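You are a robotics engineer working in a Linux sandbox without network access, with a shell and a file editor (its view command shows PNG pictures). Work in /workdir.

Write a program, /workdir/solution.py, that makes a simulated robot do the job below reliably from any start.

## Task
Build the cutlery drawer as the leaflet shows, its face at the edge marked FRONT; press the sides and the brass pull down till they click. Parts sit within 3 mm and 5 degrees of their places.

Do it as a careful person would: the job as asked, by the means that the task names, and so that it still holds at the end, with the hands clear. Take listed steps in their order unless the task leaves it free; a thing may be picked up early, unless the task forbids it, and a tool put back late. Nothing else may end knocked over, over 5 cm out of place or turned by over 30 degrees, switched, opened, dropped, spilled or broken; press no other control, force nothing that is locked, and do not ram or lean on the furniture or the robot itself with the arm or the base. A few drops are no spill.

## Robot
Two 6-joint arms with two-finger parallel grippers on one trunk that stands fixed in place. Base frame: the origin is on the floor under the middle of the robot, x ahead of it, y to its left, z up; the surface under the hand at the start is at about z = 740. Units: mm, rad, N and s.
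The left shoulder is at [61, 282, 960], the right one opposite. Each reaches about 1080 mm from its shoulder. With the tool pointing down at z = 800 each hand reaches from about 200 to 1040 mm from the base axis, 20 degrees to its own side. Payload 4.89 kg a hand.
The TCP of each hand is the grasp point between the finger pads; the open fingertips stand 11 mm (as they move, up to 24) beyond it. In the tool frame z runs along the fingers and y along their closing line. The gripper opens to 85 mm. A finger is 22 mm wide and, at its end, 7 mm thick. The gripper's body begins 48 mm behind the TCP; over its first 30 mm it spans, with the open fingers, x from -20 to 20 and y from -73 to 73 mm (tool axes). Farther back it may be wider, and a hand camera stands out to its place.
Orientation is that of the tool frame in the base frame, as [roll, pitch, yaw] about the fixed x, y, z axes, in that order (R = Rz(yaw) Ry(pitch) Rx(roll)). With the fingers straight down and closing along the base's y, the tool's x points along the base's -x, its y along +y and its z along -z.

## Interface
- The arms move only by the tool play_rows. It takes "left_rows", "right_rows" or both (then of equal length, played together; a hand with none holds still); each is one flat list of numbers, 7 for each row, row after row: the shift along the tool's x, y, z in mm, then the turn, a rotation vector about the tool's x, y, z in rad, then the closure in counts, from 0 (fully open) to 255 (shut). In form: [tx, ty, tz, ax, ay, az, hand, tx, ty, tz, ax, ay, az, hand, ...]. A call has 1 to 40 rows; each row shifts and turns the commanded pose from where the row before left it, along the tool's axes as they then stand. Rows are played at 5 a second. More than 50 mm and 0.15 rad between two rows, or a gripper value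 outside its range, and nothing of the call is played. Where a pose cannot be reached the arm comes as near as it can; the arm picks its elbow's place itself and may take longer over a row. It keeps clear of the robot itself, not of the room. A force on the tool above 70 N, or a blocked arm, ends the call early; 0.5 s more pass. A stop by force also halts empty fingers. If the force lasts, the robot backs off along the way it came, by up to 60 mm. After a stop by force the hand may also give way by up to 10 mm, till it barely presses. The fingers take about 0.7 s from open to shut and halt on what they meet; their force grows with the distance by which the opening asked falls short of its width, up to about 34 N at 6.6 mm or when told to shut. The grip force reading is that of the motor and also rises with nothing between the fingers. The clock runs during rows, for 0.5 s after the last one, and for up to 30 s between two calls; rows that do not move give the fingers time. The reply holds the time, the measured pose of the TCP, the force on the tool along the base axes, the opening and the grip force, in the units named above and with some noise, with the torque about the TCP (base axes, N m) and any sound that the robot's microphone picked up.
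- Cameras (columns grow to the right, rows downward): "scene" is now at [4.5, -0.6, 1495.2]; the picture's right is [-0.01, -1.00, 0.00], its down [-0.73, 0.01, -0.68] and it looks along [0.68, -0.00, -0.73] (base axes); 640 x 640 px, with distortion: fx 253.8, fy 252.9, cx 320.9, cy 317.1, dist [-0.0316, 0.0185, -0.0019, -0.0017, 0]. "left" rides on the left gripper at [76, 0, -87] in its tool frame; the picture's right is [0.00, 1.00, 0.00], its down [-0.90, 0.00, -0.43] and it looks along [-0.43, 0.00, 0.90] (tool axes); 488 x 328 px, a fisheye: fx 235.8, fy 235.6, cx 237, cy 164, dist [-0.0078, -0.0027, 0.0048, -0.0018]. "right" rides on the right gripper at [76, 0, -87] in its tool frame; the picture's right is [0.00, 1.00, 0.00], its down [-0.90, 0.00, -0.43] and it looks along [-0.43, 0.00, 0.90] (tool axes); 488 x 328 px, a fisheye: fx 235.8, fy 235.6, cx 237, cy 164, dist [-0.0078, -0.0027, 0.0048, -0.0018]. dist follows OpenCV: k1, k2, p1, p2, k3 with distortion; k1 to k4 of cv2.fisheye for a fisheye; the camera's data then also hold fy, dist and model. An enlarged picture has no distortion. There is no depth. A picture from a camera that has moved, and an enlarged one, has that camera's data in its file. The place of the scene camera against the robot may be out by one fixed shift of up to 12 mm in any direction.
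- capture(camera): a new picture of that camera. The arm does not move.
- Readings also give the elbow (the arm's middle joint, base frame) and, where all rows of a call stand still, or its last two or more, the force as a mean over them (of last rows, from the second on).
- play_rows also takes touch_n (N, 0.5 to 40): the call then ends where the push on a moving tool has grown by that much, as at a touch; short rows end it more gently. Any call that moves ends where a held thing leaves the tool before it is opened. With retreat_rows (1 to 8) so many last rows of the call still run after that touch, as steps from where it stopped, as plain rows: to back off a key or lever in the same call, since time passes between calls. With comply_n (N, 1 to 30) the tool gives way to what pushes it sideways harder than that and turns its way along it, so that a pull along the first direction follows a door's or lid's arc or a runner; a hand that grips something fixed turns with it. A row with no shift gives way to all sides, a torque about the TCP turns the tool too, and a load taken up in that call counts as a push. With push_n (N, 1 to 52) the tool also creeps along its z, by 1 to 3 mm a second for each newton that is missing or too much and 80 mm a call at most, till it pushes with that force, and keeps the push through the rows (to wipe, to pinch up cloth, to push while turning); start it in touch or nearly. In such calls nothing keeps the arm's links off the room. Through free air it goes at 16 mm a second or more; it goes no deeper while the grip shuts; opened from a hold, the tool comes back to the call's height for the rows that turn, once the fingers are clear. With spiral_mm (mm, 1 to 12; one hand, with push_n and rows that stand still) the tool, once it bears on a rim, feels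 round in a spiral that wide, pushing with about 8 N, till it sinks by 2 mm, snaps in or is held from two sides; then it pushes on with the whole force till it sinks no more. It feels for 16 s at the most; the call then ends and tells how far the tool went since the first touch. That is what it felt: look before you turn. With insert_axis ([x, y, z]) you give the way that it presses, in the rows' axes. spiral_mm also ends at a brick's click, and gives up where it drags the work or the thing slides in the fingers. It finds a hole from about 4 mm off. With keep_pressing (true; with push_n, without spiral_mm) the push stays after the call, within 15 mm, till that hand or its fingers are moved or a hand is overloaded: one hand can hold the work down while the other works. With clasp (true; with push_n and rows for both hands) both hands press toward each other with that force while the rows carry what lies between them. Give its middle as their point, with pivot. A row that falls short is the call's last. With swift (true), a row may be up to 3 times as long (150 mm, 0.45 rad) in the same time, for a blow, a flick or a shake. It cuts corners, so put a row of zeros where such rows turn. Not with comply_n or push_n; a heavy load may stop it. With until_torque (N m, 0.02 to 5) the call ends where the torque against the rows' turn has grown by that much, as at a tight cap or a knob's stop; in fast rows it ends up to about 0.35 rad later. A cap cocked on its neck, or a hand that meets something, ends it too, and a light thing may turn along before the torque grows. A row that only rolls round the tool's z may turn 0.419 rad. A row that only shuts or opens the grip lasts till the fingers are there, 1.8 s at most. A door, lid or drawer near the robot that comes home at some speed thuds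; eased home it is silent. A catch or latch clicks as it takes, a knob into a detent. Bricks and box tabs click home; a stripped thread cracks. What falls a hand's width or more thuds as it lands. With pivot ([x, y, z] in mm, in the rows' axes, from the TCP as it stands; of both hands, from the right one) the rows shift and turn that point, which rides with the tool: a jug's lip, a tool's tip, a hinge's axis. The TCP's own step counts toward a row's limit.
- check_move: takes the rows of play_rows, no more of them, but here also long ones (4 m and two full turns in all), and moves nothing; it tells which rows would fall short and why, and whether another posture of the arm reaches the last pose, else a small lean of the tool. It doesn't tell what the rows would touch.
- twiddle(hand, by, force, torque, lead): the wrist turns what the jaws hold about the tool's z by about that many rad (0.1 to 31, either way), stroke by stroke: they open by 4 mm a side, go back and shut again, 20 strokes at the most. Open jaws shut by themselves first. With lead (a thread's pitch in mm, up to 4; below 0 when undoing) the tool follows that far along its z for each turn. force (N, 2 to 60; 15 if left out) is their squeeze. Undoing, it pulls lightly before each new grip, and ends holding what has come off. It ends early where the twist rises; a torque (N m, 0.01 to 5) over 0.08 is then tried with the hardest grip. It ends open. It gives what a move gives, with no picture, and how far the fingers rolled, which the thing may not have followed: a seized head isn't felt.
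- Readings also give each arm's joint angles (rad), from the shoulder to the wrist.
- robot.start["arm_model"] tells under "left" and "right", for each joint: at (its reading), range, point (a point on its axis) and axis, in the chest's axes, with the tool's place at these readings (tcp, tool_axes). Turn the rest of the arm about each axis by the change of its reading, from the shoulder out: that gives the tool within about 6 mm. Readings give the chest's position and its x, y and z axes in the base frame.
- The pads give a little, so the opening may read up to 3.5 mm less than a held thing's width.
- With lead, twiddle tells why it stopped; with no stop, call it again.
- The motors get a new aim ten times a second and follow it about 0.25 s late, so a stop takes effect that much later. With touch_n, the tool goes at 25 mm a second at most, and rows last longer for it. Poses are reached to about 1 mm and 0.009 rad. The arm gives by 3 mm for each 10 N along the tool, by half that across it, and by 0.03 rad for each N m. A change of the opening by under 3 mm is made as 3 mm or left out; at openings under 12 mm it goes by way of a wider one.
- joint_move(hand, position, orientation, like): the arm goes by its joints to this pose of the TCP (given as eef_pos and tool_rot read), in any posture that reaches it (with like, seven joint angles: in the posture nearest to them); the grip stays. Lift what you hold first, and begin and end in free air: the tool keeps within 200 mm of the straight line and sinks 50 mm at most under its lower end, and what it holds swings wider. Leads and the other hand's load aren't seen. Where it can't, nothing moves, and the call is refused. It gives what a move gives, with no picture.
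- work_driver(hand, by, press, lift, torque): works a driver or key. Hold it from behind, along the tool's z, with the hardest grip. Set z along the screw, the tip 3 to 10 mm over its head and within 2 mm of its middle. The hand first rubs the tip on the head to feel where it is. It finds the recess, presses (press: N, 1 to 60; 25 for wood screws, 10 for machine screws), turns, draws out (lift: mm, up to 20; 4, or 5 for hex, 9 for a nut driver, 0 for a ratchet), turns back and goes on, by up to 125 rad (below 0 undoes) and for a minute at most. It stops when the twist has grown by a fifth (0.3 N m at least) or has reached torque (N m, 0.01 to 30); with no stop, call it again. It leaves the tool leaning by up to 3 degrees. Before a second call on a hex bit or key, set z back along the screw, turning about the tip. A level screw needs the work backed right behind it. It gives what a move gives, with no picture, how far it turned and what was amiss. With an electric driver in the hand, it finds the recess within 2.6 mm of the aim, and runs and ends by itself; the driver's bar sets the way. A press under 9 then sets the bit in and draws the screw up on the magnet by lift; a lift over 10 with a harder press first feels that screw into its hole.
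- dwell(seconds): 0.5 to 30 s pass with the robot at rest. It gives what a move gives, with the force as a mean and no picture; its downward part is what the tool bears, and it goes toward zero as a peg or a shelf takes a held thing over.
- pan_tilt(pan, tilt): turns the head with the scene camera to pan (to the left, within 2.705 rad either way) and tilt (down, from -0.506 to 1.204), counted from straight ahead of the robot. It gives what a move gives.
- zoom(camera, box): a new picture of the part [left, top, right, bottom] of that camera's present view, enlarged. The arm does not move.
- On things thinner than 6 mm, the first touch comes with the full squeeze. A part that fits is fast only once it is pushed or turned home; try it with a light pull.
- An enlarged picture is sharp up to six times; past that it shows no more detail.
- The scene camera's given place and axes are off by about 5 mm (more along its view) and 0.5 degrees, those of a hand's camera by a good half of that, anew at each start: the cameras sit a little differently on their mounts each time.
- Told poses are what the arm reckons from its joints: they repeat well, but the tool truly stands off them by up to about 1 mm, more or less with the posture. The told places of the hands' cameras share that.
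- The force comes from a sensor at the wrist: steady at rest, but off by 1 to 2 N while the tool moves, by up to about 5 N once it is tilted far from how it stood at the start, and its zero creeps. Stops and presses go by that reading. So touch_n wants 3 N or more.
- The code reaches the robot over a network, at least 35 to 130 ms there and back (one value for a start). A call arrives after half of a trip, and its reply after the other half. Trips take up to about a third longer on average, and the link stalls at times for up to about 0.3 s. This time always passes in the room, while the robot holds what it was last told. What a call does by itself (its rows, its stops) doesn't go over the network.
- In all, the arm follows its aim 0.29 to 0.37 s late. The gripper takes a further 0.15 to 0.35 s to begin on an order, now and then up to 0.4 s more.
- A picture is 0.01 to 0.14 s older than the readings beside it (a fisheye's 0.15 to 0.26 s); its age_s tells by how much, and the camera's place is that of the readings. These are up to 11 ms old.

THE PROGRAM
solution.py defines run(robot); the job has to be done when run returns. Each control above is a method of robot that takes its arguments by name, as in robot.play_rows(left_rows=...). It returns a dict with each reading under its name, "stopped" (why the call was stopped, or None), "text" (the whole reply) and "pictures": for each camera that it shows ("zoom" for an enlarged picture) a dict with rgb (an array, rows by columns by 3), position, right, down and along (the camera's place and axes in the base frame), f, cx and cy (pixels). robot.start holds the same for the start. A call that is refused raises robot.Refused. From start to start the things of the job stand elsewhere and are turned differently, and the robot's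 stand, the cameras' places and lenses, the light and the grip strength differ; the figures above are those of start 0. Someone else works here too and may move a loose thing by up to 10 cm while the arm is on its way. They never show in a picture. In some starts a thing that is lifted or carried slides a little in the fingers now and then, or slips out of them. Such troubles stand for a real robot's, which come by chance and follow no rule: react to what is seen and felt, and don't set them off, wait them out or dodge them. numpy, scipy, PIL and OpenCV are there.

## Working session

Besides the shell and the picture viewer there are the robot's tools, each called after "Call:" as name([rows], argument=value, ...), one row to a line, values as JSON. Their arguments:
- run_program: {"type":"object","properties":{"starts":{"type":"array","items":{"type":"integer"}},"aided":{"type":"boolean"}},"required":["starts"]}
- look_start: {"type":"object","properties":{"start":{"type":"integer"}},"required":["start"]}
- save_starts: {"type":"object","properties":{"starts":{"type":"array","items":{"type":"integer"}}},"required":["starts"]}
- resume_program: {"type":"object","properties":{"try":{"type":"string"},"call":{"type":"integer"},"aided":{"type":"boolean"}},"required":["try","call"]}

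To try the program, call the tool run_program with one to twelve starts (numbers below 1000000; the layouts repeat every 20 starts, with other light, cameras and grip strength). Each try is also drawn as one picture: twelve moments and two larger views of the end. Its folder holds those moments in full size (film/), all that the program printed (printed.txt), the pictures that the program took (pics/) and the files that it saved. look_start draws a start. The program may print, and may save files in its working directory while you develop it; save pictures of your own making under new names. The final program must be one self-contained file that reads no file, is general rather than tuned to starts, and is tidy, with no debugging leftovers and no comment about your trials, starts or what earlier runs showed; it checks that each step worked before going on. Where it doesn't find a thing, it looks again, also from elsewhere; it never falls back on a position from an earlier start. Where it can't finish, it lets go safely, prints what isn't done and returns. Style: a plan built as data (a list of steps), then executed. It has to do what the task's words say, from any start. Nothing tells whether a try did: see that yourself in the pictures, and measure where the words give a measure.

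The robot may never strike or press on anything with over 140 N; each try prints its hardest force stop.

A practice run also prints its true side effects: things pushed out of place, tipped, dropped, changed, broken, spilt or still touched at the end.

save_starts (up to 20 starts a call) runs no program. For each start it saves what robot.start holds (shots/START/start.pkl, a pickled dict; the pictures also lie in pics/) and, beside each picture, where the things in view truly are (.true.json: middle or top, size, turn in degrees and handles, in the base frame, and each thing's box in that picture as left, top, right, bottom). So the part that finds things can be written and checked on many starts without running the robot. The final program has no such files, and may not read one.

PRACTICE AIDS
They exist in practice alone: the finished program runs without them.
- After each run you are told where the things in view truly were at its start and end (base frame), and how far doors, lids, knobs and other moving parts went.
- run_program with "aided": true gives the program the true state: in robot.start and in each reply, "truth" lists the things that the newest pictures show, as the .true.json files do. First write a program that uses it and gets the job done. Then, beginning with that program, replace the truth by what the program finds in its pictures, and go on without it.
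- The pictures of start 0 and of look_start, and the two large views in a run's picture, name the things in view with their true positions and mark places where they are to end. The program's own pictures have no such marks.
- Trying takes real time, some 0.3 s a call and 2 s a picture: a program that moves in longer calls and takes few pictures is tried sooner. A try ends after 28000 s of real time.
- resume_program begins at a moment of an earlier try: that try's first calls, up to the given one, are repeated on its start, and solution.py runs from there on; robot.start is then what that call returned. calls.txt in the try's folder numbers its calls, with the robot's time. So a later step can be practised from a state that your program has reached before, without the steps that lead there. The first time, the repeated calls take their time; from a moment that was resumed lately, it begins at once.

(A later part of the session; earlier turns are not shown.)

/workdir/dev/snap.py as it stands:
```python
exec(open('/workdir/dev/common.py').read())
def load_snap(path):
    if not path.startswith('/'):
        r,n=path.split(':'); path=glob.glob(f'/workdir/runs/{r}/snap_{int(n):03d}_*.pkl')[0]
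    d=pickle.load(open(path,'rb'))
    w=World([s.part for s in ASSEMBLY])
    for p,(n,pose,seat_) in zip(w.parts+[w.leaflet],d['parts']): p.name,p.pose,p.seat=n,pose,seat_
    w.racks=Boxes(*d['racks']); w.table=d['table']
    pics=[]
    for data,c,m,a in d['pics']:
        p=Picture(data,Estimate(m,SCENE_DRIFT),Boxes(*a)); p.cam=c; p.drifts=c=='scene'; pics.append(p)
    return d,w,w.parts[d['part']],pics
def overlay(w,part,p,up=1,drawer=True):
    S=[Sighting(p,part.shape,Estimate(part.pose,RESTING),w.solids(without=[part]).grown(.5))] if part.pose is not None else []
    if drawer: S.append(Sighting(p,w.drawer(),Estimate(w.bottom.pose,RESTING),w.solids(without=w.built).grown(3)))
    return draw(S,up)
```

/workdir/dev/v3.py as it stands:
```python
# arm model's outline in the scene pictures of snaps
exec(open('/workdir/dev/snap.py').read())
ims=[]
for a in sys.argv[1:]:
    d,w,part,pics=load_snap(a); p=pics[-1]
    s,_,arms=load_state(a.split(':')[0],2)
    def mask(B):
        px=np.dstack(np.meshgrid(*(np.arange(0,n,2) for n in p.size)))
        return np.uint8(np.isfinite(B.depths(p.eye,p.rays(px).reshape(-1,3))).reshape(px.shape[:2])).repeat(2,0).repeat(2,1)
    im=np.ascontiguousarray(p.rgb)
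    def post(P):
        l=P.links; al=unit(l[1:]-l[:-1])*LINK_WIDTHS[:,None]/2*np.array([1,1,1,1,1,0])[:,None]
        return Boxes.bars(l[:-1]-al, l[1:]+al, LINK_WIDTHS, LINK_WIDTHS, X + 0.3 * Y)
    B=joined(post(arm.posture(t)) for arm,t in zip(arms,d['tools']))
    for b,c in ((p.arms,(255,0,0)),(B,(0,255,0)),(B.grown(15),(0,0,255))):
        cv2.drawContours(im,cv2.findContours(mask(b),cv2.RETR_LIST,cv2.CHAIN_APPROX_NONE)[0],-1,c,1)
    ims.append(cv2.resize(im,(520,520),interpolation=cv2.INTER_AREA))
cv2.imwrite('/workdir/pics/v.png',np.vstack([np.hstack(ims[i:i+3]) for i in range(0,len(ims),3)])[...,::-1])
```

View /workdir/pics/v.png

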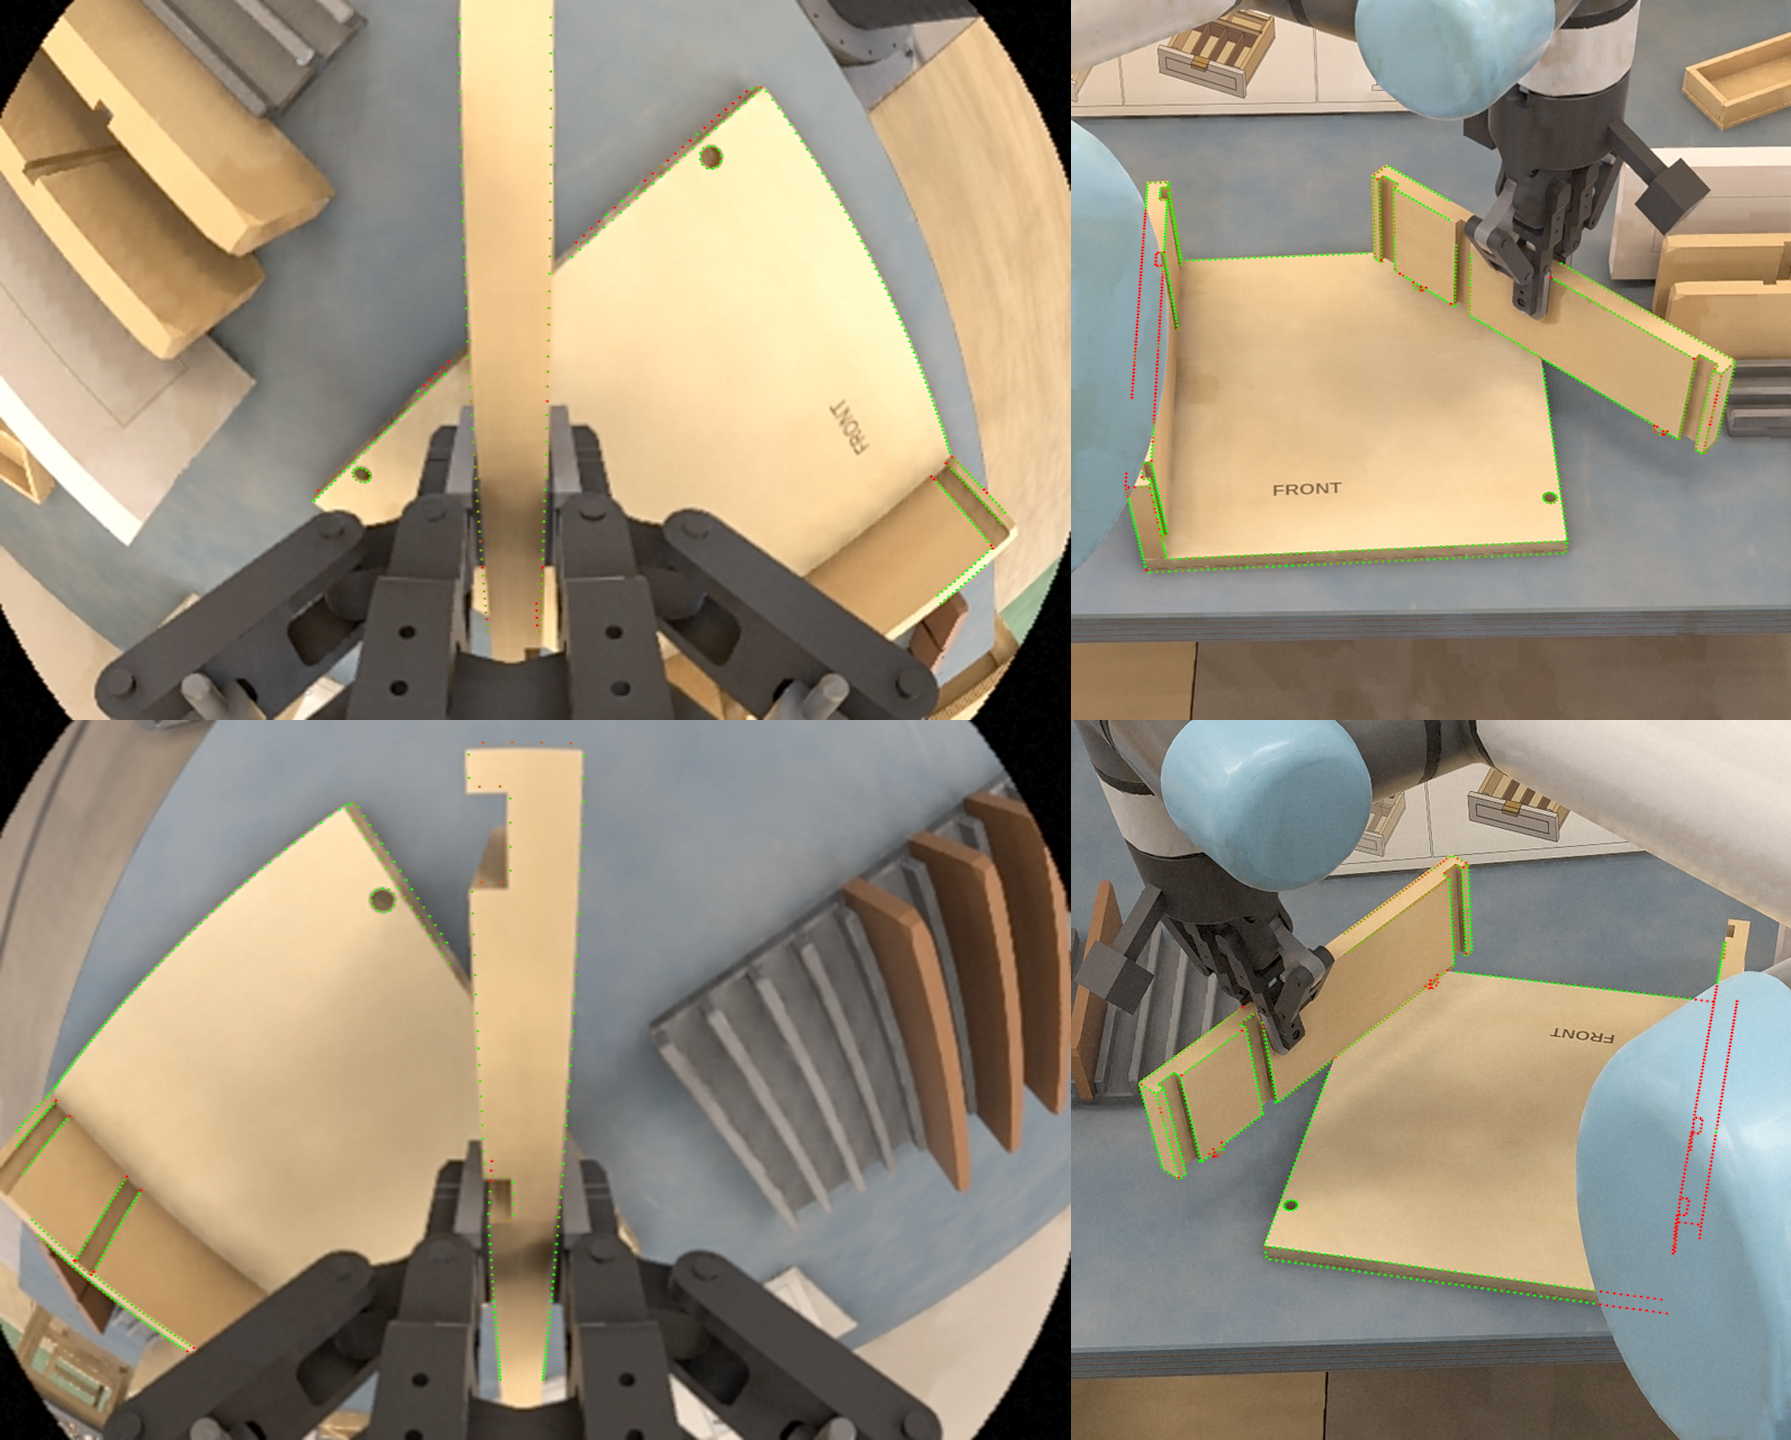

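```bash
cd /workdir && export OMP_NUM_THREADS=1 OPENBLAS_NUM_THREADS=1 && for r in runs/021*; do echo $r $(ls $r | grep -c state_) $(ls $r | grep -c snap_) $(du -sm $r | cut -f1); done; du -sm /workdir; df -h /workdir | tail -1; sed -i "s/    s,_,arms=load_state(a.split(':')\[0\],2)/    arms=true_world(20)[1]/" dev/v3.py
f(){ ls runs/$1 | grep measure | sed -n "$2p" | sed 's/snap_0*\([0-9]*\)_.*/\1/'; }
python3 dev/v3.py 021_start100:103 021_start113:108 021_start106:$(f 021_start106 12) 021_start107:$(f 021_start107 12) 021_start117:$(f 021_start117 22) 021_start119:$(f 021_start119 9)
```

```text
runs/021_start100 0 23 34
runs/021_start101 0 52 68
runs/021_start102 0 47 64
runs/021_start103 0 48 64
runs/021_start104 0 53 71
runs/021_start106 0 56 76
runs/021_start107 0 56 76
runs/021_start110 0 55 73
runs/021_start113 0 21 31
runs/021_start114 0 54 71
runs/021_start117 0 71 100
runs/021_start119 0 56 76
4847	/workdir
/dev/vda        252G  6.2G   76G   8% /
```

```bash
cd /workdir && ls && wc -l src/*
```

```text
__pycache__
data
dev
log.txt
pics
runs
shots
solution.py
src
start0
    23 src/00_head.py
   172 src/10_geometry.py
   137 src/20_shapes.py
   243 src/30_pictures.py
   174 src/40_search.py
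   225 src/50_arm.py
   148 src/60_world.py
   399 src/70_planning.py
   100 src/75_cell.py
   350 src/80_survey.py
   267 src/85_skills.py
    30 src/90_plan.py
   169 src/95_run.py
  2437 total
```

View /workdir/pics/v.png

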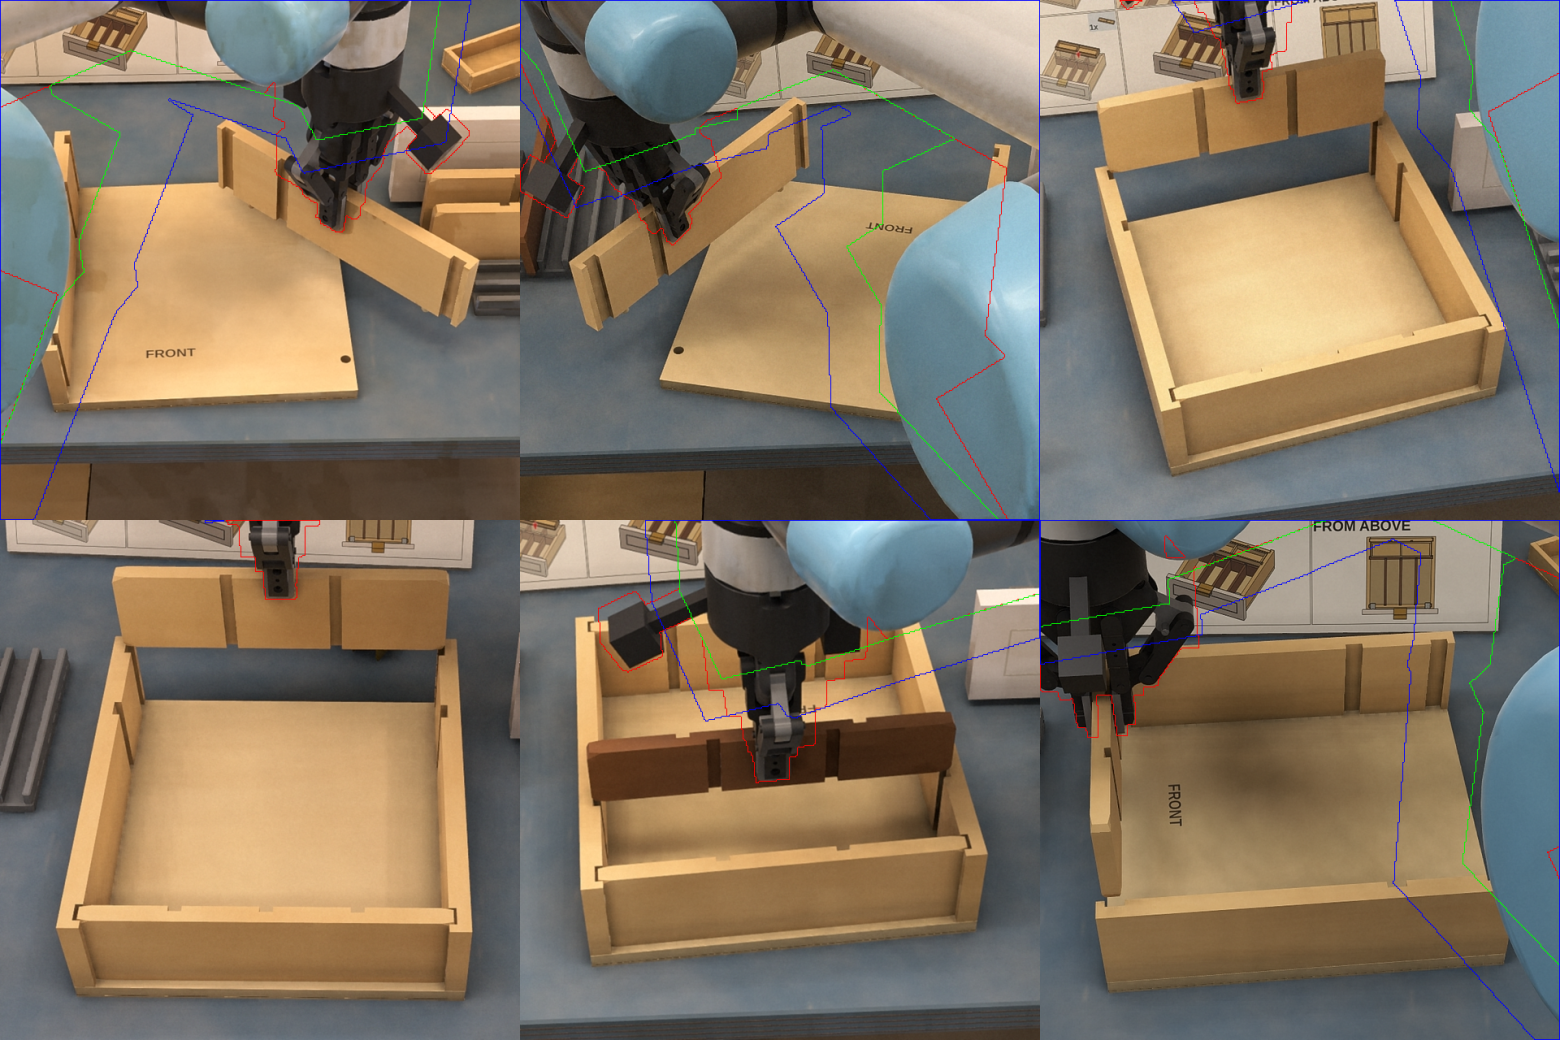

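```bash
cd /workdir && cat src/00_head.py src/10_geometry.py src/20_shapes.py
```

```text
"""Build the cutlery drawer of the leaflet with two arms.

The parts are found by fitting their edges to the cameras' pictures.  Every grasp and every
way is planned against box models of the parts and of the gripper.  Lengths are in mm, angles
in rad, and a pose is a 4 x 4 matrix in the robot's base frame.
"""
import copy
import itertools
from dataclasses import dataclass, replace
from functools import cached_property, lru_cache

import cv2
import numpy as np
from scipy.spatial.transform import Rotation

HANDS = ("left", "right")
OTHER = {"left": "right", "right": "left"}


class Setback(Exception):
    """Something did not go as planned; the step may be tried again."""


# ---------------------------------------------------------------------------------------------
# Poses and boxes
# ---------------------------------------------------------------------------------------------

X, Y, Z = np.eye(3)


def unit(v):
    return v / np.maximum(np.linalg.norm(v, axis=-1, keepdims=True), 1e-9)


def make_pose(place=(0, 0, 0), turn=(0, 0, 0)):
    """The pose with this origin and this rotation vector."""
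    pose = np.eye(4)
    pose[:3, :3] = cv2.Rodrigues(np.array(turn, float))[0]
    pose[:3, 3] = place
    return pose


def shift(x=0.0, y=0.0, z=0.0):
    pose = np.eye(4)
    pose[:3, 3] = x, y, z
    return pose


def spin(axis, angle):
    return make_pose(turn=np.asarray(axis) * angle)


def inverse(pose):
    out = np.eye(4)
    out[:3, :3] = pose[:3, :3].T
    out[:3, 3] = -pose[:3, :3].T @ pose[:3, 3]
    return out


def carry(pose, points):
    """Points of a pose's own frame, in the frame that the pose is given in."""
    return np.asarray(points) @ pose[:3, :3].T + pose[:3, 3]


def rotation_vector(pose):
    return Rotation.from_matrix(pose[:3, :3]).as_rotvec()


def difference(pose, reference):
    """Shift and turn that lead from the reference to the pose, in the reference's axes."""
    step = inverse(reference) @ pose
    return np.r_[step[:3, 3], rotation_vector(step)]


def heading(pose):
    return np.arctan2(pose[1, 0], pose[0, 0])


def wrap(angle):
    return (angle + np.pi) % (2 * np.pi) - np.pi


def moved_to(pose, place):
    out = pose.copy()
    out[:3, 3] = place
    return out


def level(pose):
    """The pose without its tilt."""
    return shift(*pose[:3, 3]) @ spin(Z, heading(pose))


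def within(region, points):
    """Which points lie over the rectangle, given by its least and its greatest x and y."""
    return np.all((points[..., :2] > region[0]) & (points[..., :2] < region[1]), -1)


class Boxes:
    """A set of oriented boxes."""

    CORNERS = np.array(list(itertools.product((-1.0, 1.0), repeat=3)))

    def __init__(self, centres=(), axes=(), halves=()):
        self.centres = np.reshape(centres, (-1, 3))
        self.axes = np.reshape(axes, (-1, 3, 3))
        self.halves = np.reshape(halves, (-1, 3))

    @classmethod
    def spans(cls, *spans):
        """Boxes given as (x0, x1, y0, y1, z0, z1)."""
        ends = np.array(spans, float).reshape(-1, 3, 2)
        return cls(ends.mean(2), np.tile(np.eye(3), (len(ends), 1, 1)), np.ptp(ends, axis=2) / 2)

    @classmethod
    def bars(cls, starts, ends, widths, depths, side=X):
        """Boxes that run from the starts to the ends; their depth lies toward the side."""
        starts, ends = np.array(starts, float), np.array(ends, float)
        along = unit(ends - starts)
        across = unit(np.cross(along, side))
        halves = np.broadcast_arrays(np.linalg.norm(ends - starts, axis=1), widths, depths)
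        return cls((starts + ends) / 2, np.stack([along, across, np.cross(along, across)], 2),
                   np.transpose(halves) / 2)

    def __len__(self):
        return len(self.centres)

    def __add__(self, other):
        return Boxes(np.r_[self.centres, other.centres], np.r_[self.axes, other.axes],
                     np.r_[self.halves, other.halves])

    def __getitem__(self, which):
        return Boxes(self.centres[which], self.axes[which], self.halves[which])

    def at(self, pose):
        return Boxes(carry(pose, self.centres), pose[:3, :3] @ self.axes, self.halves)

    def grown(self, margin):
        return Boxes(self.centres, self.axes, np.maximum(self.halves + margin, 0.01))

    def corners(self):
        local = self.CORNERS * self.halves[:, None]
        return self.centres[:, None] + local @ self.axes.transpose(0, 2, 1)

    def extents(self):
        """Half sizes along the axes of the frame."""
        return (np.abs(self.axes) @ self.halves[..., None])[..., 0]

    def lowest(self):
        return (self.centres - self.extents())[:, 2].min()

    def highest(self):
        return (self.centres + self.extents())[:, 2].max()

    def gap(self, other, enough=40.0):
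        """A lower bound on the distance to the other boxes; negative where they overlap."""
        apart = (np.abs(self.centres[:, None] - other.centres)
                 - self.extents()[:, None] - other.extents()).max(2)
        i, j = np.nonzero(apart < enough)
        if not len(i):
            return enough
        a, b = self.axes[i].transpose(0, 2, 1), other.axes[j].transpose(0, 2, 1)
        crossed = unit(np.cross(a[:, :, None], b[:, None]).reshape(-1, 9, 3))
        lines = np.concatenate([a, b, crossed], 1)
        gaps = (np.abs(lines @ (self.centres[i] - other.centres[j])[..., None])
                - np.abs(lines @ self.axes[i]) @ self.halves[i][..., None]
                - np.abs(lines @ other.axes[j]) @ other.halves[j][..., None])[..., 0]
        gaps[np.linalg.norm(lines, axis=2) < 0.5] = -np.inf
        return min(gaps.max(1).min(), enough)

    def contain(self, points):
        """Which of the points lie inside a box."""
        local = ((points[:, None] - self.centres)[:, :, None] @ self.axes)[:, :, 0]
        return (np.abs(local) < self.halves).all(2).any(1)

    def depths(self, eye, rays):
        """How far each ray, a unit vector from the eye, goes till it meets a box."""
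        depths = np.full(len(rays), np.inf)
        offsets = self.centres - eye
        misses = (offsets ** 2).sum(1) - np.maximum(rays @ offsets.T, 0) ** 2
        i, j = np.nonzero(misses < (self.halves ** 2).sum(1))
        start = -(offsets[:, None] @ self.axes)[:, 0][j]
        ways = (rays[i, None] @ self.axes[j])[:, 0]
        ways[np.abs(ways) < 1e-9] = 1e-9
        first, second = (-self.halves[j] - start) / ways, (self.halves[j] - start) / ways
        enters, leaves = np.minimum(first, second).max(1), np.maximum(first, second).min(1)
        met = (enters < leaves) & (enters > 0)
        np.minimum.at(depths, i[met], enters[met])
        return depths

    def hide(self, eye, points):
        """Which of the points the boxes hide from the eye."""
        return self.depths(eye, unit(points - eye)) < np.linalg.norm(points - eye, axis=1)


# ---------------------------------------------------------------------------------------------
# The parts.  Each has x along its length, y across it and z up, about its middle.
# ---------------------------------------------------------------------------------------------

HALF_TURN = {"x": spin(X, np.pi), "y": spin(Y, np.pi), "z": spin(Z, np.pi)}


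@dataclass
class Edges:
    """Points on a shape's edges.  The normals of the two faces that meet there are as long as
    these faces are wide.  Details are the edges that tell the shape from its likes."""
    points: np.ndarray
    tangents: np.ndarray
    normals: np.ndarray
    details: np.ndarray

    def __getitem__(self, which):
        return Edges(*(values[which] for values in vars(self).values()))

    def __add__(self, other):
        return Edges(*map(np.concatenate, zip(vars(self).values(), vars(other).values())))

    def at(self, pose):
        turn = pose[:3, :3].T
        return Edges(carry(pose, self.points), self.tangents @ turn, self.normals @ turn,
                     self.details)


def convex_edges(solid, cuts, spacing):
    """The outer edges of what is left of the solid boxes once the cuts are taken away."""
    boxes = solid + cuts
    points, axes, owners = [], [], []
    for owner, (centre, half) in enumerate(zip(boxes.centres, boxes.halves)):
        for axis, signs in itertools.product(range(3), itertools.product((-1, 1), repeat=2)):
            count = max(int(2 * half[axis] / spacing), 2 * int(half[axis] > 1.2))
            for along in (np.arange(count) + 0.5) / max(count, 1) * 2 - 1:
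                points.append(centre + half * np.roll([along, *signs], axis))
                axes.append(np.roll(np.eye(3), -axis, 0))
                owners.append(owner)
    points, axes, owners = np.array(points), np.array(axes), np.array(owners)
    sides = np.array(list(itertools.product((-1.0, 1.0), repeat=2)))
    probes = [points + 0.1 * side @ axes[:, 1:] for side in sides]
    filled = np.array([solid.contain(probe) & ~cuts.contain(probe) for probe in probes]).T
    widths = np.maximum(2 * axes[:, [2, 1]] @ boxes.halves[owners][..., None], 4)
    normals = -sides[filled.argmax(1)][:, :, None] * axes[:, 1:] * widths
    return Edges(points, axes[:, 0], normals, owners > 0)[filled.sum(1) == 1]


def hole_rim(centre, radius):
    angles = np.linspace(0, 2 * np.pi, 12, endpoint=False)
    outward = np.c_[np.cos(angles), np.sin(angles), 0 * angles]
    return Edges(centre + radius * outward, np.cross(Z, outward),
                 np.tile(2 * radius * Z, (12, 2, 1)), np.ones(12, bool))


class Shape:
    """A kind of part: its colour, its solid boxes, the boxes to hold it by, its edges, the half
    turns that leave it alike and, if it clicks home, the places on its top to press on."""

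    def __init__(self, colour, size, solid=None, cuts=(), alike="", spacing=4.0, catches=()):
        self.colour, self.half, self.catches = colour, np.array(size) / 2, catches
        self.hull = self.holds = Boxes(np.zeros(3), np.eye(3), self.half)
        self.boxes = self.hull if solid is None else Boxes.spans(*solid)
        self.edges = convex_edges(self.boxes, Boxes.spans(*cuts), spacing)
        self.symmetries = [np.eye(4)] + [HALF_TURN[axis] for axis in alike]


def grooves(size, side, places, width, depth):
    _, y, z = np.array(size) / 2
    return [(x - width / 2, x + width / 2, side * y, side * (y - depth), -z, z) for x in places]


def board(colour, size, front_grooves=(), back_grooves=(), alike="y"):
    """A board whose corners are tapered to lead it into its grooves."""
    cuts = grooves(size, -1, front_grooves, 8.6, 4) + grooves(size, 1, back_grooves, 8.6, 4)
    shape = Shape(colour, size, cuts=cuts, alike=alike, spacing=3.0)
    points = shape.edges.points
    inside = shape.half - np.abs(points)
    near_end, near_top = np.clip(1 - inside[:, 0] / 10, 0, 1), np.clip(1 - inside[:, 2] / 8, 0, 1)
    points[:, 0] -= np.sign(points[:, 0]) * 2.0 * near_end * near_top
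    points[:, 1] *= 1 - 1.4 / shape.half[1] * near_end * near_top
    return shape


def side_shape(inner_face):
    size = (270, 14, 68)
    dowels = [(x - 3.5, x + 3.5, -3.5, 3.5, -43, -34) for x in (-100, 100)]
    return Shape("pine", size, [(-135, 135, -7, 7, -34, 34), *dowels],
                 grooves(size, inner_face, (-123, 58, 123), 12.6, 5), spacing=3.0,
                 catches=((0, 0), (-100, 0), (100, 0)))


def bottom_shape():
    shape = Shape("pine", (260, 270, 12), alike="z")
    for x, y in itertools.product((-123, 123), (-100, 100)):
        shape.edges += hole_rim((x, y, 6), 4.3)
    return shape


def face_shape():
    hooks = [(side * 95, side * 115, *span) for side in (-1, 1)
             for span in ((9.5, 32.5, 29.5, 31.5), (29, 32.5, 9.5, 29.5))]
    return Shape("white", (290, 19, 95), [(-145, 145, -9.5, 9.5, -47.5, 47.5), *hooks],
                 [(-26, 26, -9.5, 9.5, 44.5, 47.5)], spacing=3.0)


def till_shape():
    walls = [(-114, 114, side * 23, side * 28, -7, 11) for side in (-1, 1)]
    walls += [(x - 3, x + 3, -23, 23, -7, 11) for x in (-111, 0, 111)]
    shape = Shape("pine", (228, 56, 22), [(-114, 114, -28, 28, -11, -7), *walls], alike="z")
    shape.holds = shape.hull + shape.boxes[[1, 2, 4]]
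    return shape


def pull_shape():
    legs = [(-25, 25, y - 1.5, y + 1.5, -8, 5) for y in (-19.5, -3, 19.5)]
    return Shape("brass", (50, 42, 16), [(-25, 25, -21, 21, 5, 8), *legs],
                 [(-25, 25, -4.6, -3.6, 7.6, 8)], spacing=2.0, catches=((0, 9), (0, 7)))


LONG_SLOTS, SHORT_SLOTS = (-58, 0, 58), (-38.7, 38.7)
SHAPES = {
    "bottom": bottom_shape(),
    "left side": side_shape(-1),
    "right side": side_shape(1),
    "inner front": board("pine", (241.4, 12, 68), back_grooves=LONG_SLOTS),
    "back": board("pine", (241.4, 12, 68), front_grooves=SHORT_SLOTS),
    "cross divider": board("walnut", (241.4, 12, 45), LONG_SLOTS, SHORT_SLOTS),
    "long divider": board("walnut", (176.4, 8, 45), alike="xyz"),
    "short divider": board("walnut", (60.4, 8, 45), alike="xyz"),
    "face": face_shape(),
    "pull": pull_shape(),
    "till": till_shape(),
    "leaflet": Shape("white", (430, 4, 305), spacing=8.0),
}
```

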